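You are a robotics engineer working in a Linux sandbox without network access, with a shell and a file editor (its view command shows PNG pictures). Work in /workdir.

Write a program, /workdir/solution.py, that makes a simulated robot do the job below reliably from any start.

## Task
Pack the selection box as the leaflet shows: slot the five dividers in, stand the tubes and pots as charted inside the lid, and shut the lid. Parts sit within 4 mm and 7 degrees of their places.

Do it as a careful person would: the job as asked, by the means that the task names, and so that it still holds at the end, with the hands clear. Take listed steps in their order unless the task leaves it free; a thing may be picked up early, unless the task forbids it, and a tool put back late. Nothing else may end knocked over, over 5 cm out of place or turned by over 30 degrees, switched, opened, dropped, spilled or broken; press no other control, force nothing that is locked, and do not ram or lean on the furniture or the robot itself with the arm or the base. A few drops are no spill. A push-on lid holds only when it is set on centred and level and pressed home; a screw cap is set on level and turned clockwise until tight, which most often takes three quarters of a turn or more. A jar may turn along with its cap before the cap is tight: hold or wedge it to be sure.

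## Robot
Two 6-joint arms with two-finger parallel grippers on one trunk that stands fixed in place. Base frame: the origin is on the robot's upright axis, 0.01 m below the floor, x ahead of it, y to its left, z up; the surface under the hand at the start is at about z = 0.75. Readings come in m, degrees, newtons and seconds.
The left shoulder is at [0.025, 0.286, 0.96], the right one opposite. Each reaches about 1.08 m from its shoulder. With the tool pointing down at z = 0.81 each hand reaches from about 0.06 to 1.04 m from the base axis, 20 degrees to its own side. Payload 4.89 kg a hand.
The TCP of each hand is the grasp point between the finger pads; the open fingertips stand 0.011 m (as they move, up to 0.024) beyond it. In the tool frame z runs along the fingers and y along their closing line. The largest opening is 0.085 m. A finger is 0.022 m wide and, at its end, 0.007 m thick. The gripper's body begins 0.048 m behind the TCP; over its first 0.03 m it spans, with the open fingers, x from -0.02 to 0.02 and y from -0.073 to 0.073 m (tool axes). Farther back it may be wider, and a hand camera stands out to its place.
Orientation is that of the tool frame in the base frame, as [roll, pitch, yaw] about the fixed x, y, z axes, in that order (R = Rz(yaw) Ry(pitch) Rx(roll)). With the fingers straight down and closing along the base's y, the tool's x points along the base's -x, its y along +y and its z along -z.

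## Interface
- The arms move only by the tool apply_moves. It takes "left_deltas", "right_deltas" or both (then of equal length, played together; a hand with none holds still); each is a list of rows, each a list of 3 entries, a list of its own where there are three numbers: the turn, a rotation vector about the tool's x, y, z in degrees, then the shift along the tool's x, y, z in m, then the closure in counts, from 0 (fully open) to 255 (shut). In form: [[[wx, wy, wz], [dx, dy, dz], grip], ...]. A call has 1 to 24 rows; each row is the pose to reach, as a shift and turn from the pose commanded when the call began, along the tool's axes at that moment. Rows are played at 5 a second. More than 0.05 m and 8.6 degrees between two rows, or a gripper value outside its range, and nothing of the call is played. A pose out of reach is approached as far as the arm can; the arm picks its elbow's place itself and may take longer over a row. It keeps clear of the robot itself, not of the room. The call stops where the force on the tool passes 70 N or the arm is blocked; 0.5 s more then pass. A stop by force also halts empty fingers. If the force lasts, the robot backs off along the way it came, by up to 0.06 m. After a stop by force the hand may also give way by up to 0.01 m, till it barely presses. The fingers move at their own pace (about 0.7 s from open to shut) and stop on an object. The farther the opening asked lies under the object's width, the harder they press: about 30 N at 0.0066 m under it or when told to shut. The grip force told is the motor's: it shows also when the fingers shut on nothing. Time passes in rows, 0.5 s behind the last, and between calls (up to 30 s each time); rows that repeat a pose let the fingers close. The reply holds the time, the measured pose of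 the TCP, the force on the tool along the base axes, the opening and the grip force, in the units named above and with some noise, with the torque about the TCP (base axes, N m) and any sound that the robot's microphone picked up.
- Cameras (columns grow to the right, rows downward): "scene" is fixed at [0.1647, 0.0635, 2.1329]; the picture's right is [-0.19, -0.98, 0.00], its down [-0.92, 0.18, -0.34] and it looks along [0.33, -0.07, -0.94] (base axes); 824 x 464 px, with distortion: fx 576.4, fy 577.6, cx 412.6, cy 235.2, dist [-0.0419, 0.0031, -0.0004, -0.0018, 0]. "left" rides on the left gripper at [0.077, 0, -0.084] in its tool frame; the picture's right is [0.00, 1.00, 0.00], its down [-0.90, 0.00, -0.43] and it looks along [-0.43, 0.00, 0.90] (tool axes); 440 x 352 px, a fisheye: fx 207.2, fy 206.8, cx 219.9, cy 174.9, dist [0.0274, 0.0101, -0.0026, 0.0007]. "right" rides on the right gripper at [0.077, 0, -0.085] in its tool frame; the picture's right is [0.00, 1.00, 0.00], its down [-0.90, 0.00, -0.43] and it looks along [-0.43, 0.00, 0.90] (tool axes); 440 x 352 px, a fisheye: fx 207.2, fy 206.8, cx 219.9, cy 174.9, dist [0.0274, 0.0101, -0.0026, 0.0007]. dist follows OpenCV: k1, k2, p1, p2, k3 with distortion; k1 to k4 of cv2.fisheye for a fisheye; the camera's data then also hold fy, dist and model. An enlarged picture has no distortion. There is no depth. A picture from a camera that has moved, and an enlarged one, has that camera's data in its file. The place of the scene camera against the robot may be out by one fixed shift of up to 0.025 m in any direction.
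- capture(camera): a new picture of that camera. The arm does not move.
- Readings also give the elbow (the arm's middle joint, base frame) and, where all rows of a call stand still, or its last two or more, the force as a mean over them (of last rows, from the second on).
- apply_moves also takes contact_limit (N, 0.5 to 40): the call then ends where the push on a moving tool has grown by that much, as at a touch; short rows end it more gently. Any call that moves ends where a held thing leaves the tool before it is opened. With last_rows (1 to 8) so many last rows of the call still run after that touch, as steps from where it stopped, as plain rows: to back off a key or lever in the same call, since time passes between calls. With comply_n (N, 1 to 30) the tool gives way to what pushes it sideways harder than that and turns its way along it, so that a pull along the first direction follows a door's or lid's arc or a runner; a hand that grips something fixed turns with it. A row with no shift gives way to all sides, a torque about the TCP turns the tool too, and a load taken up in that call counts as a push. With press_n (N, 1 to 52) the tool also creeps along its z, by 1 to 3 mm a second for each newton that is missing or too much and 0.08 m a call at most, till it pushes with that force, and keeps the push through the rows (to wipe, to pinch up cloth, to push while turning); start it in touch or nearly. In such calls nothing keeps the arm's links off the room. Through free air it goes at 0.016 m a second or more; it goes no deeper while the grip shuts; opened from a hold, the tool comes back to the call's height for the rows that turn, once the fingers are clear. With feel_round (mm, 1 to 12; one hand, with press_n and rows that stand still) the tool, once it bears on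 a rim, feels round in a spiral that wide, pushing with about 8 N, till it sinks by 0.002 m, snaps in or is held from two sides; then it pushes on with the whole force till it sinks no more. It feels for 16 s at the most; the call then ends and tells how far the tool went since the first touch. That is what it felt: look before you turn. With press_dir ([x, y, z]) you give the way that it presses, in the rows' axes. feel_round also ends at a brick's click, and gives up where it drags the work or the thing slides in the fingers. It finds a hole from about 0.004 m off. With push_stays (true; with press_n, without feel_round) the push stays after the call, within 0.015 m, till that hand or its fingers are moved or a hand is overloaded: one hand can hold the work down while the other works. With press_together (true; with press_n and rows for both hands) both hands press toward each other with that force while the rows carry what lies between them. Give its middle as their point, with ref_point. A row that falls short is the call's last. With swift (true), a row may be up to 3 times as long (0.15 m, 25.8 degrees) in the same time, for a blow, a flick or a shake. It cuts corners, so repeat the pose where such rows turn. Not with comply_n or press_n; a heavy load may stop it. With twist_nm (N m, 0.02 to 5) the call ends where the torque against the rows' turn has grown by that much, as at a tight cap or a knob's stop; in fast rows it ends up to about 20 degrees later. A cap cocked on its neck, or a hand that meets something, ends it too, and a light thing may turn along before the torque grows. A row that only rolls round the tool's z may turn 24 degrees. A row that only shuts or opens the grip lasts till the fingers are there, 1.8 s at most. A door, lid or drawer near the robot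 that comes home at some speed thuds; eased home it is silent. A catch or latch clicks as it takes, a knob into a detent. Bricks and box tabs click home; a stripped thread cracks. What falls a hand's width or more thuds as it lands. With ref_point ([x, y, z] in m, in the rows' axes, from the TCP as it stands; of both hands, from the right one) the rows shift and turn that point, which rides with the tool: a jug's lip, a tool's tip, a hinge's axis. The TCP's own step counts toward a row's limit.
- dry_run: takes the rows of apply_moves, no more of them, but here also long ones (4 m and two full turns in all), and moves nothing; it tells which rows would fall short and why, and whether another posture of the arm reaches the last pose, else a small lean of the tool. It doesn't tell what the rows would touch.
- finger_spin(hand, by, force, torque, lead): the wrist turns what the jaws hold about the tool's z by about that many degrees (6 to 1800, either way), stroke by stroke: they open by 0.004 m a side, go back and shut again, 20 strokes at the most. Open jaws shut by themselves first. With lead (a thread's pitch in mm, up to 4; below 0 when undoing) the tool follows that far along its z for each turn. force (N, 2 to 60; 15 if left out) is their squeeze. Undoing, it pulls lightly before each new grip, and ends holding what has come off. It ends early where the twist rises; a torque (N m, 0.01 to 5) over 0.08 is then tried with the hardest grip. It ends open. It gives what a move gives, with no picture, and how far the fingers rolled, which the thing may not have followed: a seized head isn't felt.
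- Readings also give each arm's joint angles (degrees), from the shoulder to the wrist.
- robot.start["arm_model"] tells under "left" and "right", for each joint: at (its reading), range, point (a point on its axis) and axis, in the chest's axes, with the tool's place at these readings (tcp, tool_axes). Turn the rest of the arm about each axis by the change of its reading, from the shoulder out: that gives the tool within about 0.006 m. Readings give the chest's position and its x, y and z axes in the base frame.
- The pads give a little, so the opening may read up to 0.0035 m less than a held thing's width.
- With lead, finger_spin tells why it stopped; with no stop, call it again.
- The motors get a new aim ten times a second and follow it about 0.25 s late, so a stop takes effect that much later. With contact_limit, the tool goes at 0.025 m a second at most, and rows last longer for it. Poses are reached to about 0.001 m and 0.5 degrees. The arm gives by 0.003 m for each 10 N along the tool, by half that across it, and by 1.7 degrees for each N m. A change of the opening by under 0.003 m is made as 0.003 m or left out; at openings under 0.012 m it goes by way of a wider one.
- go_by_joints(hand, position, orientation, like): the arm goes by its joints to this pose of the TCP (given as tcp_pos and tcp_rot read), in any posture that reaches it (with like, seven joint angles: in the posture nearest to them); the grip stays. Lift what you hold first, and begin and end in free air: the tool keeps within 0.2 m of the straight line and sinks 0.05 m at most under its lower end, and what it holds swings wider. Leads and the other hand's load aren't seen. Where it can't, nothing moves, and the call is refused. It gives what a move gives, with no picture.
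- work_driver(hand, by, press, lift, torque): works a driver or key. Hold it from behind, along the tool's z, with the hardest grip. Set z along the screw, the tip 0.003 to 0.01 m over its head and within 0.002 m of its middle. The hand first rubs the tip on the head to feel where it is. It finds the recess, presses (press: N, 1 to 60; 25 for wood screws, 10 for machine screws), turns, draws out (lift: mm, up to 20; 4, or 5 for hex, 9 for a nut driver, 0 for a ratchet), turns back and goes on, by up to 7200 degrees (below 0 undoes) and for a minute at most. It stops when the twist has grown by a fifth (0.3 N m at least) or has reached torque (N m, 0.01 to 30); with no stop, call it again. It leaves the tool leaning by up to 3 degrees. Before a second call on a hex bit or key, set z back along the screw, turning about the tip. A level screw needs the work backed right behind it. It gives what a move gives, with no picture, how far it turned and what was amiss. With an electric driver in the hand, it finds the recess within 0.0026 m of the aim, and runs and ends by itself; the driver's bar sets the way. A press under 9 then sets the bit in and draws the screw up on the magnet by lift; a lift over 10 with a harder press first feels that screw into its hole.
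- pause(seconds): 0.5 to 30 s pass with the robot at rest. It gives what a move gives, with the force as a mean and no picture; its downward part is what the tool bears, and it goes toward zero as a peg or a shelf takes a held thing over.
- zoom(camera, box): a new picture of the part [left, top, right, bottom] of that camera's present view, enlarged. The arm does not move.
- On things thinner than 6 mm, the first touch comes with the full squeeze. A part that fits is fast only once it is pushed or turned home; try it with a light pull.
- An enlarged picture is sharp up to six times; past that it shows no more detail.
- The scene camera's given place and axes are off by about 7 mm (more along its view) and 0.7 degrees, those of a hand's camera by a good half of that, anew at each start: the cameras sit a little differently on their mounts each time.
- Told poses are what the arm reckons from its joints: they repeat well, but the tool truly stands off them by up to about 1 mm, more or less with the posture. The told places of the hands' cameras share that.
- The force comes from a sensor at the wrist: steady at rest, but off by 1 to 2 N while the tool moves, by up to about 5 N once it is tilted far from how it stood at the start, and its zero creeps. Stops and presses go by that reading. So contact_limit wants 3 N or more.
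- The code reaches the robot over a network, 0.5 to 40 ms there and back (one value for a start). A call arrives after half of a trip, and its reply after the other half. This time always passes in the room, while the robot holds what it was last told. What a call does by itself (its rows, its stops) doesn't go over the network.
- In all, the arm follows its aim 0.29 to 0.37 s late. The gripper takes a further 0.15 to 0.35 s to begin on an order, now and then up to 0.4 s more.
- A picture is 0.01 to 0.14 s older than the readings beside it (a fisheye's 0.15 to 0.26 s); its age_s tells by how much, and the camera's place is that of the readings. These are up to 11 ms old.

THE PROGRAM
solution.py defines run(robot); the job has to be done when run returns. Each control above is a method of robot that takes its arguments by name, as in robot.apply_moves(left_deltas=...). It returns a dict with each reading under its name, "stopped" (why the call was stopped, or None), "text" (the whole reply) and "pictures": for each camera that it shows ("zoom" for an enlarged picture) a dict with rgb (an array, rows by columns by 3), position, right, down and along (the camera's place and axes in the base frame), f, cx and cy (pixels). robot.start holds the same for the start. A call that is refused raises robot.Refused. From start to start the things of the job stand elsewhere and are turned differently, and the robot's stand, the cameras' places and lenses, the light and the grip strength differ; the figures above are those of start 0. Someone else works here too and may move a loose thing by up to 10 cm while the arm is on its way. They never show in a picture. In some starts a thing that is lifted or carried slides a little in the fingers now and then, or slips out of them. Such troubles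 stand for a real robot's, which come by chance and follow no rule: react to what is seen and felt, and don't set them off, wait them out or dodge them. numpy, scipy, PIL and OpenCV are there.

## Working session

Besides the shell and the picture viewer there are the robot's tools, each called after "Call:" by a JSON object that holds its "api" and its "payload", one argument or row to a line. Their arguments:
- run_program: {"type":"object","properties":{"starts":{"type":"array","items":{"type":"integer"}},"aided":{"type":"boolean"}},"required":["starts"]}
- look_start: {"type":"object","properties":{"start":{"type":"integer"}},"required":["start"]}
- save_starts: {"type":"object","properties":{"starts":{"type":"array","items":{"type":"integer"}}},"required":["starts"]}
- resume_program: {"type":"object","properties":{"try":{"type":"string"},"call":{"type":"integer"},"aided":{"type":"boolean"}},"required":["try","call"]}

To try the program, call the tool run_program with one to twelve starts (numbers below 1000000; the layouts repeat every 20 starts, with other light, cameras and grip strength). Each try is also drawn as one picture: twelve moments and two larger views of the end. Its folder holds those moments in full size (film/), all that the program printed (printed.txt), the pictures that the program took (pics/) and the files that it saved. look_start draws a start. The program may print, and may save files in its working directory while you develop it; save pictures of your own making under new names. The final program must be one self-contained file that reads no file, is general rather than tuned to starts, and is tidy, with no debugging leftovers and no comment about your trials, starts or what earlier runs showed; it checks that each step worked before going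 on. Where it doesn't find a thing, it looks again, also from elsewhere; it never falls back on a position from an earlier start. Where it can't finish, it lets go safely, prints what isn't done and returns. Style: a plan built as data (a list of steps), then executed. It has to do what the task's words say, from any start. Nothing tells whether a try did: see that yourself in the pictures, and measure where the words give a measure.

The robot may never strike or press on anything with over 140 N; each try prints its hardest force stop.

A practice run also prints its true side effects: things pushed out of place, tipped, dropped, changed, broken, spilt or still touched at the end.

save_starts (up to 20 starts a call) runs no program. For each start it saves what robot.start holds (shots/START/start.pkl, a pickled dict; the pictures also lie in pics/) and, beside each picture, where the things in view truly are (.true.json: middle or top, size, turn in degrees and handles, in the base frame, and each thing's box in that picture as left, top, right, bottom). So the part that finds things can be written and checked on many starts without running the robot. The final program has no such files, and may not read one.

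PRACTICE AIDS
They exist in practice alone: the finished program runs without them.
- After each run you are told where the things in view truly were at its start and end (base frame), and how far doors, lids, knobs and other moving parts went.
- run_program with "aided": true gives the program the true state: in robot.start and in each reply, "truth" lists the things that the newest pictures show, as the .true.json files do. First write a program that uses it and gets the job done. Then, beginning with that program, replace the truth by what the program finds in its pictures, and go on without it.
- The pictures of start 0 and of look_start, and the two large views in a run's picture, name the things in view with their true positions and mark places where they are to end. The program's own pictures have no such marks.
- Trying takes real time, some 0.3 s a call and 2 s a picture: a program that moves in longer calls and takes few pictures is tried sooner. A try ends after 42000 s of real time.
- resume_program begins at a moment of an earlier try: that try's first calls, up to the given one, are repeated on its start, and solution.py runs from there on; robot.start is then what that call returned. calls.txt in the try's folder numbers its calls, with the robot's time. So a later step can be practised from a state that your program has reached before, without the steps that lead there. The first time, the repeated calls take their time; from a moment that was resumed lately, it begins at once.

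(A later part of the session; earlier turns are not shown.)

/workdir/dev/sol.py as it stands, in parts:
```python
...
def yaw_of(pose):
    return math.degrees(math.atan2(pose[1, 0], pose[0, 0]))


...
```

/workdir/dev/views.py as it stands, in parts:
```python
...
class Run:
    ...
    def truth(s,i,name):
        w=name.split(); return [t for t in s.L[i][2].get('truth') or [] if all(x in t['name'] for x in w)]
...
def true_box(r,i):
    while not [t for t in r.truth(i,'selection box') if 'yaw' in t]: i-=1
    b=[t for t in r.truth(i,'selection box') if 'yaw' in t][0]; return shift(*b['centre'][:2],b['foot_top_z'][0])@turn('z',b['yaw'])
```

```bash
cd /workdir && cat src/50_bench.py
```

```text
# ---------------------------------------------------------------- the bench and ways across it

class Bench:
    """What is known of the things on the bench, and how the arms get about between them."""

    def __init__(self, robot):
        self.arms = [Arm(robot, "left"), Arm(robot, "right")]
        self.table, self.box, self.holder, self.leaflet = NOMINAL_TABLE, None, None, None
        self.lid_angle, self.landmarks = LID_OPEN, None     # the latter: where the job's things first stood
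        self.border = np.inf        # how far along the leaflet the next job's tall things may begin
        self.dividers = [Divider("long divider", LONG_HALF)]
        self.dividers += [Divider("short divider", SHORT_HALF) for _ in SHORT_SEATS_X]
        self.sweets = {(kind, colour): Sweet(kind, colour) for kind in ("tube", "pot") for colour in IS_COLOUR}
        self.parts = self.dividers + list(self.sweets.values())

    def set_box(self, pose):
        for part in self.parts:
            if part.packed:
                part.pose = pose @ inverse(self.box) @ part.pose
        self.box = pose

    def lid(self, opened):
        """The lid's frame: origin on the hinge, the free edge toward -y, the top toward z."""
        return self.box @ shift(0, BOX_Y, BOX_TOP) @ turn("x", -opened)

    def lid_solid(self, opened):
        return Solid(self.lid(opened), (-BOX_X, -2 * BOX_Y, 0), (BOX_X, 0, LID_DEPTH))

    def seats(self):
        """Where the dividers stand in the holder, the long one first."""
        return [self.holder @ shift(0, LONG_SEAT, HOLDER_TOP)] + [
            self.holder @ shift(x, SHORT_SEAT_Y, HOLDER_TOP) @ turn("z", 90) for x in SHORT_SEATS_X]

    def over_box(self, point):
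        return bool((abs(apply(inverse(self.box), point)[:2]) < (BOX_X + 0.005, BOX_Y + 0.005)).all())

    def ground(self, point):
        """The height of what a thing at that point would stand on."""
        for pose, halves, height in ((self.box, (BOX_X, BOX_Y), BOX_FLOOR), (self.holder, HOLDER_HALF, HOLDER_TOP)):
            if pose is not None and (abs(apply(inverse(pose), point)[:2]) < halves).all():
                return self.table + height
        return self.table

    def claim(self, points):
        """Takes it that the next job's tall things stand to the right of the points."""
        self.border = min(self.border, apply(inverse(self.leaflet), points)[:, 1].min())

    def holding(self, part):
        return next((arm for arm in self.arms if arm.load is part), None)

    def solids(self, *without):
        """All obstacles but the named fixtures and the given parts."""
        found = {"table": [Solid(np.eye(4), (-1, -2, 0), (2, 2, self.table))]}
        if self.box is None:
            found["unknown"] = [Solid(np.eye(4), (WORK_X[0], -2, 0), (2, 2, self.table + 0.27))]
        else:
            found["lid"] = [self.lid_solid(self.lid_angle)]
            found["box"] = [Solid(self.box @ turn("z", yaw), low, (BOX_X, BOX_Y, BOX_TOP)) for yaw in (0, 180)
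                            for low in ((BOX_X - WALL - RIB, -BOX_Y, 0), (-BOX_X, BOX_Y - WALL - RIB, 0))]
            found["box"].append(Solid(self.box, (-BOX_X, -BOX_Y, 0), (BOX_X, BOX_Y, BOX_FLOOR)))
        if self.holder is not None:
            found["holder"] = [Solid(self.holder, (-HOLDER_HALF, -HOLDER_HALF, 0),
                                     (HOLDER_HALF, HOLDER_HALF, HOLDER_TOP))]
            found["holder"] += [Solid(seat @ shift(x * side), (-0.011, -0.0085, 0), (0.011, 0.0085, 0.01))
                                for seat, x in zip(self.seats(), HOLDER_BLOCKS) for side in (-1, 1)]
        if self.leaflet is not None:
            found["leaflet"] = [Solid(self.leaflet @ turn("y", LEAFLET_LEAN), (0, -LEAFLET_HALF, 0),
                                      (0.15, LEAFLET_HALF, LEAFLET_LENGTH))]
        if np.isfinite(self.border):
            found["next job"] = [Solid(self.leaflet, (-2, self.border, 0), (2, -2, CLUTTER_RIGHT - 0.02))]
        for part in self.parts:
            if part.pose is not None and not self.holding(part):
                found[part] = [part.solid()]
        return [solid for key, some in found.items() if key not in without for solid in some]

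    def screens(self, *without):
        return self.solids("unknown", "next job", "table", "holder", *without)

    def clutter(self):
        """Where other jobs' things may be, to either side of this one's: the arms' links keep out of there."""
        if self.landmarks is None:
            return [Solid(np.eye(4), (-1, -2, 0), (2, 2, self.table + CLUTTER_RIGHT))]
        across = apply(inverse(self.leaflet), self.landmarks)[:, 1]
        return [Solid(self.leaflet, (-2, across.min() - 0.03, 0), (2, -2, CLUTTER_RIGHT)),
                Solid(self.leaflet, (-2, across.max() + 0.03, 0), (2, 2, CLUTTER_LEFT))]

    def link_gaps(self, arm, poses, solids):
        links = arm.posture(poses)[2]
        return np.min([solid.gap(links) for solid in solids], (0, 2)) - LINK_RADIUS

    def gaps(self, arm, poses, body, solids):
        """For each tool pose, the least gap from the hand and arm to an obstacle."""
        return np.minimum(least_gaps(poses, body, solids), self.link_gaps(arm, poses, solids + self.clutter()))

    def clearance(self, arm, poses, body, solids):
        """The same gaps, with -1 for poses that are out of reach."""
        poses = np.asarray(poses)
        gaps, reached = np.full(len(poses), -1.0), np.isfinite(arm.posture(poses)[0])
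        gaps[reached] = self.gaps(arm, poses[reached], body, solids)
        return gaps

    def raised(self, arm, pose, height):
        """The pose lifted to a height over the bench, drawn in as far as the reach needs."""
        inward = unit((arm.shoulder - pose[:3, 3]) * (1, 1, 0))
        up = max(0.0, self.table + height - pose[2, 3]) * UP
        options = [shift(*up + inward * pull) @ pose for pull in np.arange(0, 0.25, 0.015)]
        return options[int(np.argmax(arm.posture(options, True)[0] < MAX_SPAN - 0.006))]

    def climb(self, arm, pose, body, solids):
        """Short steps up from a tight spot, shifting and tilting the hand as room and reach need."""
        steps = np.array(list(itertools.product(*[(0, -0.01, 0.01)] * 2, (0.02, 0.005), *[(0, -5, 5)] * 2, [0])))
        gains = steps[:, 2] - 0.2 * norm(steps[:, :2]) - 0.0004 * norm(steps[:, 3:])
        changes, way = np.array([nudge(step) for step in steps]), []
        while pose[2, 3] < self.table + TRAVEL_HEIGHTS[-1]:
            options = shift(*pose[:3, 3]) @ changes @ frame(pose[:3, :3])
            room = np.minimum(self.gaps(arm, options, body, solids), 0.028)
            strain = np.clip(arm.posture(options, True)[0] - (MAX_SPAN - 0.012), 0, 1)
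            pose = options[np.argmax(gains + 4 * room - 2 * strain)]
            way.append(pose)
        return way

    def routes(self, arm, goal, body, solids):
        """Lists of poses by which to get to the goal, the simplest first."""
        yield []
        for height in TRAVEL_HEIGHTS:
            yield [self.raised(arm, pose, height) for pose in (arm.aim, goal)]
        climbs = [[pose] + self.climb(arm, pose, body, solids) for pose in (arm.aim, goal)]
        for detour, height in itertools.product((False, True), TRAVEL_HEIGHTS):
            up, down = (way[:1] + [pose for pose in way if pose[2, 3] < self.table + height] for way in climbs)
            middle = (0.55, 0.2 * arm.side, self.table + height)
            yield up + [frame(way[-1][:3, :3], middle) for way in (up, down) if detour] + down[::-1]

    def way_to(self, arm, goal):
        """The stops of the lowest clear way for the hand to the goal, or None."""
        body = arm.body() if arm.load else np.vstack([arm.body(), arm.body(arm.opening)])
        solids, start = self.solids() + [self.other(arm).obstacle()], arm.aim
        end_gaps = self.gaps(arm, [start, goal], body, solids)
        best = (-np.inf, None)
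        for vias in self.routes(arm, goal, body, solids):
            stops = [start] + vias + [goal]
            stops = [b for a, b in zip(stops, stops[1:]) if distance(a, b) > 1e-4 or angle(a, b) > 0.02]
            if not stops:
                return []
            rows = np.array([row for a, b in zip([start] + stops, stops) for row in arm.leg(a, b, 0.015)])
            if not np.isfinite(arm.posture(rows, True)[0][3:]).all():
                continue
            wanted = np.min([np.minimum(0.024, gap + 0.15 * norm(rows[:, :3, 3] - end[:3, 3])) - 0.002
                             for gap, end in zip(end_gaps, (start, goal))], 0)
            gaps = self.gaps(arm, rows, body, solids)
            slack = (gaps - wanted).min()
            if slack > best[0] and (gaps >= np.minimum(wanted, 0.003)).all():
                best = (slack, stops)
            if slack >= 0:
                break
        return best[1]

    def travel(self, arm, goal):
        way = self.way_to(arm, goal)
        if way is None:
            raise Trouble(f"no clear way for the {arm.name} hand")
        if way:
            arm.move(*way)

    def park(self, arm):
        rest = shift(0.33, 0.64 * arm.side, NOMINAL_TABLE + 0.34) @ pointing(30 * arm.side)
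        if distance(arm.aim, rest) > 0.02:
            self.travel(arm, rest)

    def go(self, arm, goal):
        """Takes the hand to the goal, with the other arm out of the way."""
        self.park(self.other(arm))
        self.travel(arm, goal)

    def come_near(self, arm, goal):
        """Takes the hand to the goal unless it is close to it already."""
        if distance(arm.aim, goal) > 0.01 or angle(arm.aim, goal) > 5:
            self.go(arm, goal)
            arm.settle()

    def other(self, arm):
        return self.arms[1 - self.arms.index(arm)]

    def viewpoints(self, arm, points, ranges, screens):
        """Clear poses from which to look at the points: (tool pose, slant of the view, which show)."""
        middle, options = (points.min(0) + points.max(0)) / 2, []
        for heading, tilt, slant, far in itertools.product(range(0, 360, 30), (-25, 0, 18, 35), (8, 22), ranges):
            sight = apply(turn("y", -slant), (0, 0, far)) + arm.camera[:3, 3]
            options.append((shift(*middle) @ pointing(heading, tilt) @ shift(*-sight), abs(tilt + slant)))
        body, poses = arm.body(), [pose for pose, _ in options]
        clear = self.clearance(arm, poses, body, self.solids()) > 0.04
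        clear &= arm.posture(poses)[0] < MAX_SPAN - 0.008
        for pose, slant in itertools.compress(options, clear):
            arm.lens.pose, arm.lens.screen = pose @ arm.camera, moved_balls(pose, body[:-1])
            yield pose, slant, arm.lens.sees(points, screens)

    def look_at(self, points, ranges, screens=None, arms=None, weights=None, slant=0, unlike=(), over=0.0):
        """Brings the best placed camera to where it sees most of the points, from another side
        than the views 'unlike' and with the hand at least 'over' the bench; returns the arm and its view."""
        weights = np.ones(len(points)) if weights is None else weights
        middle, choices = points.mean(0), []
        for arm in arms or self.arms:
            for pose, view_slant, seen in self.viewpoints(arm, points, ranges, screens or self.screens()):
                if pose[2, 3] < self.table + over:
                    continue
                side = unit((pose @ arm.camera)[:3, 3] - middle)
                apart = min([norm(side - unit(view.eye - middle)) for view in unlike] + [0.8])
                choices.append((10 * (1 - weights[seen].sum() / weights.sum()) + abs(view_slant - slant) / 40
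                                - 6 * apart + distance(arm.aim, pose) + angle(arm.aim, pose) / 200, arm, pose))
        if not choices:
            raise Trouble("no camera can be brought there")
        _, arm, pose = min(choices, key=lambda choice: choice[0])
        self.go(arm, pose)
        return arm, arm.picture(surround(points, 0.025))


def surround(points, margin):
    return (np.asarray(points)[:, None] + circle(margin, 0, 8)).reshape(-1, 3)
```

```bash
cd /workdir && awk '$1>=485 && $1<=550' runs/041_start181/log.txt | cut -c1-220 | head -70; ls runs/041_start181 | head -30; ls runs/041_start181/pics | tail -70 | head -50
```

```text
calls.txt
film
film.png
locate148.pkl
locate351.pkl
locate664.pkl
locate683.pkl
locate695.pkl
locate711.pkl
locate750.pkl
log.txt
pics
printed.txt
rec.pkl
snap.pkl
solution.py
689_left.json
689_left.png
694_right.json
694_right.png
697_zoom.json
697_zoom.png
700_zoom.json
700_zoom.png
705_zoom.json
705_zoom.png
708_zoom.json
708_zoom.png
711_zoom.json
711_zoom.png
715_zoom.json
715_zoom.png
718_zoom.json
718_zoom.png
721_zoom.json
721_zoom.png
724_zoom.json
724_zoom.png
727_zoom.json
727_zoom.png
731_zoom.json
731_zoom.png
735_zoom.json
735_zoom.png
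738_zoom.json
738_zoom.png
741_zoom.json
741_zoom.png
744_zoom.json
744_zoom.png
747_zoom.json
747_zoom.png
750_zoom.json
750_zoom.png
753_zoom.json
753_zoom.png
756_zoom.json
756_zoom.png
759_zoom.json
759_zoom.png
762_zoom.json
762_zoom.png
766_zoom.json
766_zoom.png
770_zoom.json
770_zoom.png
```

```bash
cd /workdir && cat src/30_arm.py; cat dev/sheet.py
```

```text
# ---------------------------------------------------------------- arms

def fingertip(opening):
    """How far the fingertips stand beyond the TCP."""
    return math.sqrt(0.05715 ** 2 - (opening / 2 - 0.005) ** 2) - 0.0332


def hand_balls(opening, camera):
    """The gripper and its camera as balls (x, y, z, radius) in the tool's frame."""
    tip, y = fingertip(opening), opening / 2
    knuckle, elbow = (y + 0.026, tip - 0.051), (0.057 + 0.11 * opening, -0.066 - 0.28 * opening)
    finger = np.vstack([
        balls(lattice((-0.0075, -0.0025, 0.0025, 0.0075), [y + 0.0035],
                      tip - np.array([0.0035, 0.01, 0.017, 0.024, 0.031])), 0.0035),
        balls(lattice((-0.004, 0.004), [y + 0.0082], tip - np.array([0.012, 0.02, 0.028, 0.036])), 0.005),
        balls(lattice((-0.007, 0.007), (y + 0.008, y + 0.017), [tip - 0.047]), 0.0075),
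        balls([(x, *p) for x in (-0.006, 0.006) for p in np.linspace(knuckle, elbow, 5)], 0.008),
        balls([(x, *p) for x in (-0.0115, 0.0115)
               for p in np.linspace((y + 0.008, tip - 0.045), (0.013, -0.082), 5)[1:]], 0.0075),
        balls([(0, 0.012, -0.066), (0, 0.033, -0.085)], 0.015),
        balls([(-0.045, 0.008, -0.098), (-0.045, 0.008, -0.115)], 0.012)])
    return np.vstack([finger, finger * [1, -1, 1, 1], balls(circle(0.028, -0.114, 10), 0.011),
                      balls(lattice([0], [0], (-0.145, -0.175, -0.205)), 0.042),
                      balls([camera + (0.005, 0, -0.019)], 0.022)])


def grip_counts(opening):
    widths, counts = (0, 0.0185, 0.0312, 0.0484, 0.0653, FULL_OPEN), (255, 200, 160, 110, 60, 0)
    return int(round(np.interp(opening, widths, counts)))


class Arm:
    """One arm with its gripper and camera."""

    def __init__(self, robot, name):
        self.robot, self.name, self.side = robot, name, 1 if name == "left" else -1
        self.shoulder = np.array(SHOULDER) * (1, self.side, 1)
        self.reading, self.calibrated, self.level = robot.start, False, np.eye(4)
        self.aim, self.opening = self.pose, FULL_OPEN
        self.load, self.grasp = None, None      # the part in the fingers, and how it is held
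        picture = robot.start["pictures"][name]
        self.gains, self.mount = white_gains(picture["rgb"]), np.eye(4)
        self.lens = View(picture, self.gains)
        self.told_camera = inverse(self.pose) @ self.lens.pose

    @property
    def pose(self):
        rotation = Rotation.from_euler("xyz", self.reading[self.name + "_tcp_rot"], degrees=True)
        return self.level @ frame(rotation.as_matrix(), self.reading[self.name + "_tcp_pos"])

    @property
    def width(self):
        return self.reading[self.name + "_gripper_width"]

    @property
    def load_pose(self):
        return self.pose @ inverse(self.grasp.tool)

    @property
    def camera(self):
        return self.told_camera @ self.mount

    def correct(self, remount, level):
        """Takes in how the camera truly sits, and the shift that levels this arm's readings with the other's."""
        self.mount, self.level, self.calibrated = remount, level, True
        self.aim, self.shoulder = level @ self.aim, apply(level, self.shoulder)

    def body(self, opening=None):
        """The balls of the hand as it is now with its load, or of the empty hand at an opening."""
        hand = hand_balls(min(self.width, FULL_OPEN) if opening is None else opening, self.camera[:3, 3])
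        if opening is None and self.load:
            return np.vstack([moved_balls(inverse(self.grasp.tool), self.load.balls), hand])
        return hand

    def posture(self, poses, utmost=False):
        """For each tool pose: the shoulder-to-wrist span (inf out of easy, or utmost, reach), the hand's
        heading counted on through the wrist's roll, and the balls of the wrist and forearm."""
        poses = np.asarray(poses)
        x, z = poses[:, :3, 0], poses[:, :3, 2]
        wrist = poses[:, :3, 3] - TOOL_LENGTH * z - self.shoulder
        bearing = (np.arctan2(wrist[:, 1], wrist[:, 0])
                   + self.side * np.arcsin(np.minimum(WRIST_ASIDE / norm(wrist[:, :2]), 1)))
        ahead = np.c_[np.cos(bearing), np.sin(bearing), 0 * bearing]
        aside = np.cross(UP, ahead)
        link = unit(np.cross(z, aside))
        knee = wrist - WRIST_LINK * link
        end = knee + self.side * WRIST_ASIDE * aside
        span = norm(end)
        roll = np.degrees(np.arctan2((np.cross(link, x) * z).sum(1), -(link * x).sum(1)))
        along = (span ** 2 + UPPER_ARM ** 2 - FOREARM ** 2) / (2 * span)
        rise = np.sqrt(np.maximum(UPPER_ARM ** 2 - along ** 2, 0))
        elbow = unit(end) * along[:, None] + np.cross(unit(end), aside) * rise[:, None]
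        centres = [wrist, wrist - 0.05 * link, knee - 0.008 * link, (knee + end) / 2,
                   end + self.side * 0.01 * aside] + [end + k * (elbow - end) for k in (0.15, 0.3, 0.45, 0.6)]
        ok = ((span < MAX_SPAN + 0.0025 * utmost) & (abs(roll) < MAX_ROLL + 4 * utmost)
              & ((end * ahead).sum(1) > 0.17 - 0.01 * utmost) & (abs((z * aside).sum(1)) < 0.9 + 0.02 * utmost))
        return np.where(ok, span, np.inf), np.degrees(bearing) + roll, np.stack(centres, 1) + self.shoulder

    def obstacle(self):
        """The hand and forearm as they stand now."""
        links = balls(self.posture([self.pose])[2][0], LINK_RADIUS)
        return Cluster(np.vstack([moved_balls(self.pose, self.body()), links]))

    def between(self, start, end, parts):
        """Poses on the straight way from start to end, turning the way that the wrist can."""
        swings, headings = [], []
        for pose in (start, end):
            axis = np.cross((0, 0, -1), pose[:3, 2])
            swings.append(unit(axis) * math.degrees(math.atan2(norm(axis), -pose[2, 2])))
            headings.append(yaw_of(nudge(np.r_[0, 0, 0, -swings[-1]]) @ pose) + 180)
        wound = np.diff(self.posture([start, end])[1])[0]
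        sweep = wound + wrap(headings[1] - headings[0] - wound)
        first, last = np.r_[start[:3, 3], swings[0]], np.r_[end[:3, 3], swings[1]]
        return [nudge(first + k * (last - first)) @ pointing(headings[0] + k * sweep) for k in parts]

    def leg(self, start, end, stride):
        """The rows from start to end, easing in and out."""
        probe = self.between(start, end, np.linspace(0, 1, 9))
        turning = 8 * max(angle(a, b) for a, b in zip(probe, probe[1:]))
        count = math.ceil(max(distance(start, end) / stride, turning / 8, 0.01))
        paces = np.convolve(np.ones(count), np.ones(3 if stride > 0.01 else 1))
        return self.between(start, end, np.cumsum(paces) / paces.sum())

    def play(self, poses, **options):
        """Plays poses as rows; returns why it stopped, or None."""
        for chunk in np.array_split(np.array(poses), math.ceil(len(poses) / 21)):
            steps = inverse(self.aim) @ chunk
            turns = Rotation.from_matrix(steps[:, :3, :3]).as_rotvec(degrees=True)
            rows = [[w.tolist(), step[:3, 3].tolist(), grip_counts(self.opening)]
                    for w, step in zip(turns, steps)]
            self.reading = self.robot.apply_moves(**{self.name + "_deltas": rows}, **options)
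            stopped = self.reading["stopped"]
            self.aim = self.pose if stopped else chunk[-1]
            self.check_load()
            if stopped:
                return stopped
        return None

    def check_load(self):
        if self.load and self.width < self.grasp.width - 0.0015:
            part, self.load = self.load, None
            part.lose(self.load_pose)
            raise Trouble(f"the {part.name} slipped out of the fingers")

    def move(self, *goals, stride=0.04):
        """Goes through the goals in free air."""
        rows = [row for a, b in zip((self.aim,) + goals, goals) for row in self.leg(a, b, stride)]
        stopped = self.play(rows)
        if stopped:
            raise Trouble(stopped)

    def feel(self, goal, limit, stride=0.003):
        """Goes slowly toward the goal; returns whether something stopped the hand."""
        return bool(self.play(self.leg(self.aim, goal, stride), contact_limit=limit))

    def grip(self, opening):
        """Moves the fingers, and waits till they are there or something holds them still."""
        self.opening, last = opening, np.inf
        for _ in range(4):
            self.play([self.aim] * 2)
            if abs(self.width - opening) < 0.002 or abs(self.width - last) < 0.0004:
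                break
            last = self.width

    def seize(self, part, grasp):
        """Shuts the fingers on the part; returns whether they hold something of its width."""
        self.grip(max(0.0, grasp.width - grasp.squeeze))
        if grasp.askew:
            self.move(shift(z=0.01) @ self.aim, stride=0.005)
        if self.width > max(0.001, grasp.width - 0.003) and self.width < grasp.width + 0.0025:
            self.load, self.grasp, part.packed = part, replace(grasp, width=self.width), False
        return self.load is part

    def let_go(self):
        self.load = None
        self.grip(self.grasp.release)

    def settle(self):
        """Lets the hand come to rest in free air."""
        self.reading = self.robot.pause(seconds=0.5)
        self.aim = self.pose
        self.check_load()

    def picture(self, points=None, of_load=False):
        """A picture from the hand at rest: enlarged to show the points, or else the whole view."""
        self.settle()
        if points is None:
            picture = self.robot.capture(camera=self.name)["pictures"][self.name]
        else:
            local = apply(inverse(self.pose @ self.camera), points)
            flat = np.clip(local[:, :2] / np.maximum(local[:, 2:], 1e-3), -1.0, 1.0)
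            middle, half = (flat.min(0) + flat.max(0)) / 2, max(np.ptp(flat, axis=0).max() / 2, 0.18)
            middle = np.clip(middle, half - 1.0, 1.0 - half)
            uv = self.lens.pixels(lattice(*[(m - half, m + half) for m in middle], [1]))
            box = [uv[:2, 0].mean(), uv[::2, 1].mean(), uv[2:, 0].mean(), uv[1::2, 1].mean()]
            reply = self.robot.zoom(camera=self.name, box=[int(round(side)) for side in box])
            picture = reply["pictures"]["zoom"]
        screen = self.body(self.width if of_load else None)
        view = View(picture, self.gains, moved_balls(self.pose, screen[:-1]))
        view.pose = self.level @ view.pose @ self.mount
        return view
import sys,cv2,numpy as np,glob
d=sys.argv[1]; ims=[]; W=int(sys.argv[2])
for n in sys.argv[3:]:
    f=glob.glob(f'runs/{d}/pics/{int(n):03d}_*.png')[0]; im=cv2.imread(f); s=W/max(im.shape[:2]); im=cv2.resize(im,None,fx=s,fy=s,interpolation=cv2.INTER_AREA)
    c=np.zeros((W,W,3),np.uint8); c[:im.shape[0],:im.shape[1]]=im[:W,:W]; cv2.putText(c,n,(4,18),0,.6,(0,255,255),2); ims.append(c)
k=1280//W
while len(ims)%k: ims.append(ims[0]*0)
cv2.imwrite('/tmp/m.png',np.vstack([np.hstack(ims[i:i+k]) for i in range(0,len(ims),k)]))
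```

```bash
cd /workdir && head -3 runs/041_start181/log.txt; grep -n "" runs/041_start181/log.txt | awk -F'[: ]+' '1' | grep -E "^[0-9]+:\[?(48[5-9]|49[0-9]|5[0-4][0-9])" | cut -c1-200 | head -70; sed -n 490,526p runs/041_start181/calls.txt | cut -c1-170
```

```text
[0] search leaflet [ 1.02  -0.018] -4 0.8207
[4] leaflet [ 1.008 -0.006] -2 0.9867
[4] search box [ 0.784 -0.086] -96 0.8578
349:[486]    ! apply_moves stopped in row 15 (right hand): the force on the tool changed by as much as was asked; the {}
350:[486] seat [-0.1606 -0.1173  0.7747] 0.032
351:[490] fit_box [-0.299  -0.0341  0.    ] 0.07322 0.8761 304
352:[490] refit yellow pot [ 0.6793 -0.8098] 0.9114 72 TRUE [ 0.1 -0.5 -0.4] tilt 0
353:[490] PLACED yellow pot [ 0.9  0.2 -0.4] tilt 0 True
354:[493] fit_box [ 0.1593 -0.1223  0.    ] -0.09502 0.9563 153
355:[493] fit_box [0.0007 0.0042 0.    ] -0.001723 0.9563 153
356:[493] fit_box [ 3.113  -0.0444  0.    ] -0.08088 0.6533 98
357:[493] fit_box [-0.4282 -0.0006  0.    ] 0.0003888 0.6125 98
358:[493] fit_box [-3.9155 -0.1991  0.    ] -0.1502 0.6471 99
359:[493] fit_box [0.2412 0.0089 0.    ] -0.001875 0.625 100
360:[493] lid 112.9 0.9244 110
361:[493] PLAN green pot right 17.21 tilt 24 w 0.0326 -0.006282 -6.747 0.0586 [ 0.0691 -0.011   0.007 ]
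362:[497] refit green pot [ 0.4679 -0.5551] 0.98 49 TRUE [ 0.3 -1.3 -0.8] tilt 0
363:[503] gripped False 0.0009267 0.0324 19.2
364:[507] fit_box [ 6.4549 -1.764   0.    ] 6.179 0.2124 24
365:[507] fit_box [-0.0269  0.4878  0.    ] -0.04138 0.2313 37
366:[507] fit_box [ 9.5567 -3.5608  0.    ] 5.848 0.08182 9
367:[507] fit_box [-0.6023 -0.0715  0.    ] 0.1885 0.0375 6
368:[507] fit_box [0. 0. 0.] 0 0 0
369:[507] fit_box [ 2.4708 -2.7414  0.    ] 0.1109 0.05 8
370:[511] search box [ 0.728 -0.074] -88 0.3027
371:[515] search box [ 1.048 -0.114] 84 0.2224
372:[519] search box [ 1.072 -0.014] 84 0.2638
373:[523] search box [ 0.74  -0.082] -88 0.3299
374:[523] FAIL fill cell 4 of the front row the box is not to be seen
375:[526] fit_box [-0. -0.  0.] 0 0 0
376:[526] BOX MOVED?
377:[529] fit_box [5.9524 2.1584 0.    ] 6.431 0.2617 28
378:[529] fit_box [-0.0452  0.7637  0.    ] 0.2064 0.2062 33
379:[529] fit_box [11.1024 -3.7211  0.    ] 3.524 0.06087 7
380:[529] fit_box [ 0.6253 -2.5502  0.    ] -0.52 0.05921 9
381:[529] fit_box [ 2.5232 -0.0995  0.    ] -3.729 0.06838 8
382:[529] fit_box [ 1.8096 -1.306   0.    ] -1.434 0.05333 8
383:[533] search box [ 0.72  -0.078] -84 0.3013
384:[537] search box [ 1.052 -0.106] 84 0.2237
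385:[541] search box [ 1.076 -0.018] 84 0.2599
386:[545] search box [ 0.74  -0.082] -88 0.3185
387:[545] FAIL fill cell 4 of the front row the box is not to be seen
388:[548] fit_box [-0. -0.  0.] 0 0 0
389:[548] BOX MOVED?
490 950.4 s zoom
491 952.6 s apply_moves
492 953.6 s pause
493 953.6 s zoom
494 968.7 s apply_moves
495 971.5 s apply_moves
496 972.6 s pause
497 972.6 s zoom
498 976.9 s apply_moves
499 977.9 s pause
500 980.8 s apply_moves
501 984.4 s apply_moves
502 986.5 s apply_moves
503 987.5 s apply_moves
504 990.7 s apply_moves
505 993.7 s apply_moves
506 994.7 s pause
507 994.7 s zoom
508 999.8 s apply_moves
509 1003.8 s apply_moves
510 1004.8 s pause
511 1004.8 s capture
512 1009.5 s apply_moves
513 1013.6 s apply_moves
514 1014.6 s pause
515 1014.6 s capture
516 1019.3 s apply_moves
517 1022.9 s apply_moves
518 1023.9 s pause
519 1024.0 s capture
520 1028.3 s apply_moves
521 1032.1 s apply_moves
522 1033.1 s pause
523 1033.1 s capture
524 1036.4 s apply_moves
525 1037.4 s pause
526 1037.5 s zoom
```

```bash
cd /workdir && cat dev/views.py; cat runs/041_start181/printed.txt | head -30; python3 - <<'E'
import re,glob,os
calls=[l.split() for l in open('runs/041_start181/calls.txt')]
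pc=[int(c[0]) for c in calls if c[-1] in('zoom','capture')]
pics=sorted(int(os.path.basename(f)[:3]) for f in glob.glob('runs/041_start181/pics/*.png') if not os.path.basename(f).startswith('000'))
print(len(pc),len(pics))
print([(a,b) for a,b in zip(pc,pics) if 490<=a<=550])
E
```

```text
import sys,pickle,glob,re; sys.path[:0]=['dev','.']
from sol import *
import sol
class Run:
    def __init__(s,d):
        s.d=d; s.L=pickle.load(open(d+'/rec.pkl','rb')); s.log=open(d+'/log.txt').read().split('\n')
        fs=sorted([f for f in glob.glob(d+'/pics/*.png') if '/000_' not in f],key=lambda f:int(f.split('/')[-1].split('_')[0]))
        s.idx=[i for i,(n,k,r) in enumerate(s.L) if i and r.get('pictures')]
        s.file=dict(zip(s.idx,fs)); s.mount={}
        for l in s.log:
            m=re.match(r'\[(\d+)\] mount \[(.*?)\] \[(.*?)\]',l)
            if m: s.mount[s.L[int(m[1])][1]['camera']]=nudge(np.r_[np.fromstring(m[2],sep=' ')/1e3,np.fromstring(m[3],sep=' ')])
        class R: start=s.L[0][2]
        s.robot=R(); s.arms={n:Arm(R(),n) for n in('left','right')}
        for n,m in s.mount.items(): s.arms[n].mount=m
    def arm(s,i):
        a=s.arms[s.L[i][1]['camera']]; j=i
        while 'left_tcp_pos' not in s.L[j][2]: j-=1
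        a.reading=s.L[j][2]; a.aim=a.pose; return a
    def view(s,i):
        a=s.arm(i); p=dict(list(s.L[i][2]['pictures'].values())[0]); p['rgb']=cv2.imread(s.file[i])[...,::-1]
        v=View(p,a.gains,moved_balls(a.pose,a.body(min(a.width,.085))[:-1])); v.pose=v.pose@a.mount; return v
    def truth(s,i,name):
        w=name.split(); return [t for t in s.L[i][2].get('truth') or [] if all(x in t['name'] for x in w)]
    def lines(s,pat):
        return [(int(l[1:l.index(']')]),l) for l in s.log if l.startswith('[') and re.search(pat,l)]
def draw(v,items=(),text=''):
    im=np.ascontiguousarray(np.clip(v.rgb,0,255).astype(np.uint8)[...,::-1])
    for pose,parts,col in items:
        for part in parts:
            for u in v.outline(pose,part,[])[1]: cv2.circle(im,tuple(int(round(x)) for x in u),0,col,-1)
    cv2.putText(im,text,(3,14),0,.5,(0,255,255),1); return im
def sheet(ims,cols=3,scale=1,out='/tmp/m.png'):
    h=max(i.shape[0] for i in ims);w=max(i.shape[1] for i in ims)
    ims=[cv2.copyMakeBorder(i,0,h-i.shape[0],0,w-i.shape[1],0) for i in ims]
    while len(ims)%cols: ims.append(ims[0]*0)
    m=np.vstack([np.hstack(ims[i:i+cols]) for i in range(0,len(ims),cols)])
    cv2.imwrite(out,cv2.resize(m,None,fx=scale,fy=scale,interpolation=cv2.INTER_AREA))
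def state(r,i):
    """(packer, arm, view) as they were at picture i"""
    if not hasattr(r,'snap'): r.snap=pickle.load(open(r.d+'/snap.pkl','rb')); r.packer=Packer(r.robot)
    g=r.snap[i]; p=r.packer; p.box,p.holder,p.leaflet,p.table=g['box'],g['holder'],g['leaflet'],g['table']
    sq=lambda P:None if P is None else frame(Rotation.from_matrix(P[:3,:3]).as_matrix(),P[:3,3]); p.box=sq(p.box); g["poses"]=[sq(x) for x in g["poses"]]
    for x,a,b,c in zip(p.parts,g['poses'],g['packed'],g['places']): x.pose,x.packed,x.place=a,b,c
    for a in p.arms: a.load=None; a.reading=r.L[i-1][2]; a.aim=a.pose
    a=p.arms[g['arm']=='right']; a.gains,a.mount=g['gains'],g['mount']
    if g['grasp']: a.load=p.parts[g['load']]; a.grasp=Grasp(**g['grasp'])
    pic=dict(list(r.L[i][2]['pictures'].values())[0]); pic['rgb']=cv2.imread(r.file[i])[...,::-1]
    a.level=g.get('level',np.eye(4)); v=View(pic,a.gains,g['screen']); v.pose=a.level@v.pose@a.mount; return p,a,v
def true_box(r,i):
    while not [t for t in r.truth(i,'selection box') if 'yaw' in t]: i-=1
    b=[t for t in r.truth(i,'selection box') if 'yaw' in t][0]; return shift(*b['centre'][:2],b['foot_top_z'][0])@turn('z',b['yaw'])
find the tubes and pots: not to be seen: green pot
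fill cell 4 of the back row: the orange tube slipped out of the fingers
fill cell 4 of the front row: the box is not to be seen
fill cell 4 of the front row: the box is not to be seen
fill cell 4 of the front row: the box is not to be seen
fill cell 4 of the front row: the box is not to be seen
fill cell 4 of the front row: the box is not to be seen
fill cell 4 of the front row: the box is not to be seen
fill cell 4 of the front row: the green pot slipped out of the fingers
fill cell 4 of the front row: stopped in row 13 (right hand): the held thing left the tool; the commanded pose is now the measured one
fill cell 4 of the front row: no hand can get at the green pot
fill cell 4 of the front row: no hand can get at the green pot
Not done: fill cell 4 of the front row; fill cell 5 of the front row; check the packing; shut the lid
183 183
[(490, 541), (493, 544), (497, 549), (507, 559), (511, 563), (515, 567), (519, 572), (523, 576), (526, 579), (529, 582), (533, 586), (537, 590), (541, 594), (545, 599), (548, 602)]
```

```bash
cd /workdir && python3 dev/sheet.py 041_start181 426 544 549 559 563 576 579 && python3 - <<'E'
import sys; sys.path.insert(0,'dev')
from views import *
r=Run('runs/041_start181')
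for i in (493,497,500,501,502,503,504,505,507,511,523):
    b=true_box(r,i); print(i,b[:2,3].round(4),round(yaw_of(b),1), [ (t['name'],t.get('turn') ,t.get('centre')) for t in r.truth(i,'lid')][:1])
E
```

```text
493 [ 0.78  -0.068] -94.0 [('selection box lid', None, [0.863, -0.074, 0.814])]
497 [ 0.78  -0.068] -94.0 []
500 [ 0.78  -0.068] -94.0 []
501 [ 0.725 -0.084] -80.0 []
502 [ 0.723 -0.084] -80.0 []
503 [ 0.723 -0.084] -80.0 []
504 [ 0.741 -0.075] -88.0 []
505 [ 0.741 -0.075] -88.0 []
507 [ 0.741 -0.075] -88.0 []
511 [ 0.741 -0.075] -88.0 []
523 [ 0.741 -0.075] -88.0 []
```

View /tmp/m.png

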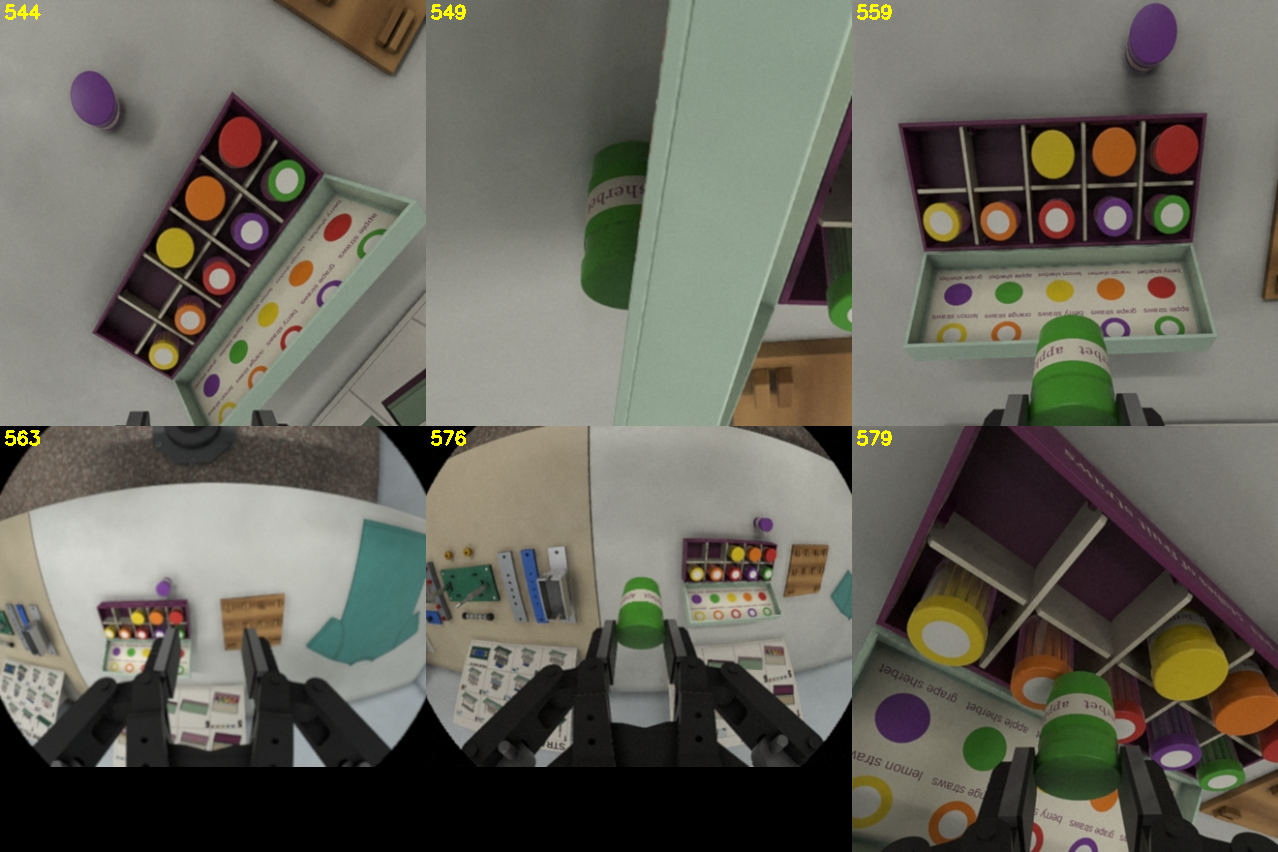

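```bash
cd /workdir && for d in runs/*; do s=${d##*start}; s=${s%%_*}; if [[ $s =~ ^[0-9]+$ ]] && [[ $((s%20)) == 1 || $((s%20)) == 18 ]]; then echo "== $d"; [ -f $d/rec.pkl ] && python3 dev/ev.py $d 2>/dev/null | grep -i "box shifted"; [ -f $d/log.txt ] && grep -E "PLAN .*\[ ?-?0\.0[2-9]" $d/log.txt; fi; done 2>&1 | tail -60
```

```text
== runs/012_start118
== runs/013_start101
  319 selection box shifted [-122.  103.    0.] in apply_moves
== runs/013_start118
  163 selection box shifted [0. 6. 0.] in apply_moves
  196 selection box shifted [-28.  -1.   9.] in apply_moves limit
  197 selection box shifted [-6.  0. -9.] in apply_moves
  245 selection box shifted [-16.   1.   9.] in apply_moves limit
  247 selection box shifted [-4.  0. -9.] in apply_moves
  286 selection box shifted [-4.  6.  0.] in apply_moves
  405 selection box shifted [-6. -1.  0.] in apply_moves limit
== runs/014_start101
  383 selection box shifted [-56. -18.   0.] in apply_moves limit
  385 selection box shifted [21. 10.  0.] in apply_moves
[375] PLAN green pot right 17.25 tilt 24.27 w 0.0326 -0.006282 -8.813 0.0586 [ 0.0686 -0.0139  0.007 ]
== runs/014_start118
  236 selection box shifted [-37.   7.  12.] in apply_moves limit
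  238 selection box shifted [ -5.   0. -12.] in apply_moves
== runs/016_start1
== runs/019_start1
== runs/025_start201
== runs/028_start138
== runs/029_start101
  550 selection box shifted [-32. -14.   0.] in apply_moves limit
[542] PLAN green pot right 15.35 tilt 20.56 w 0.0326 -0.006282 5.708 0.0586 [0.0697 0.0064 0.007 ]
== runs/029_start138
  258 selection box shifted [-40.   7.  12.] in apply_moves limit
  261 selection box shifted [ -5.   0. -11.] in apply_moves
  277 selection box shifted [3. 5. 0.] in apply_moves
== runs/030_start138
== runs/031_start141
  423 selection box shifted [-35. -12.   0.] in apply_moves limit
[414] PLAN green pot left 15.03 tilt 18.72 w 0.0326 -0.006282 -5.52 0.0586 [ 0.0697 -0.0063  0.007 ]
== runs/031_start158
  274 selection box shifted [-37.   6.  11.] in apply_moves limit
  277 selection box shifted [ -6.   0. -12.] in apply_moves
== runs/033_start218
== runs/039_start178
  277 selection box shifted [-36.   6.  12.] in apply_moves limit
  280 selection box shifted [ -6.  -1. -12.] in apply_moves
[226] PLAN purple tube left 3.575 tilt 16 w 0.029 0.003382 14.28 0.055 [0.0241 0.0065 0.0025]
== runs/041_start181
  501 selection box shifted [-55. -16.   0.] in apply_moves limit
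  504 selection box shifted [18.  9.  0.] in apply_moves
[493] PLAN green pot right 17.21 tilt 24 w 0.0326 -0.006282 -6.747 0.0586 [ 0.0691 -0.011   0.007 ]
```

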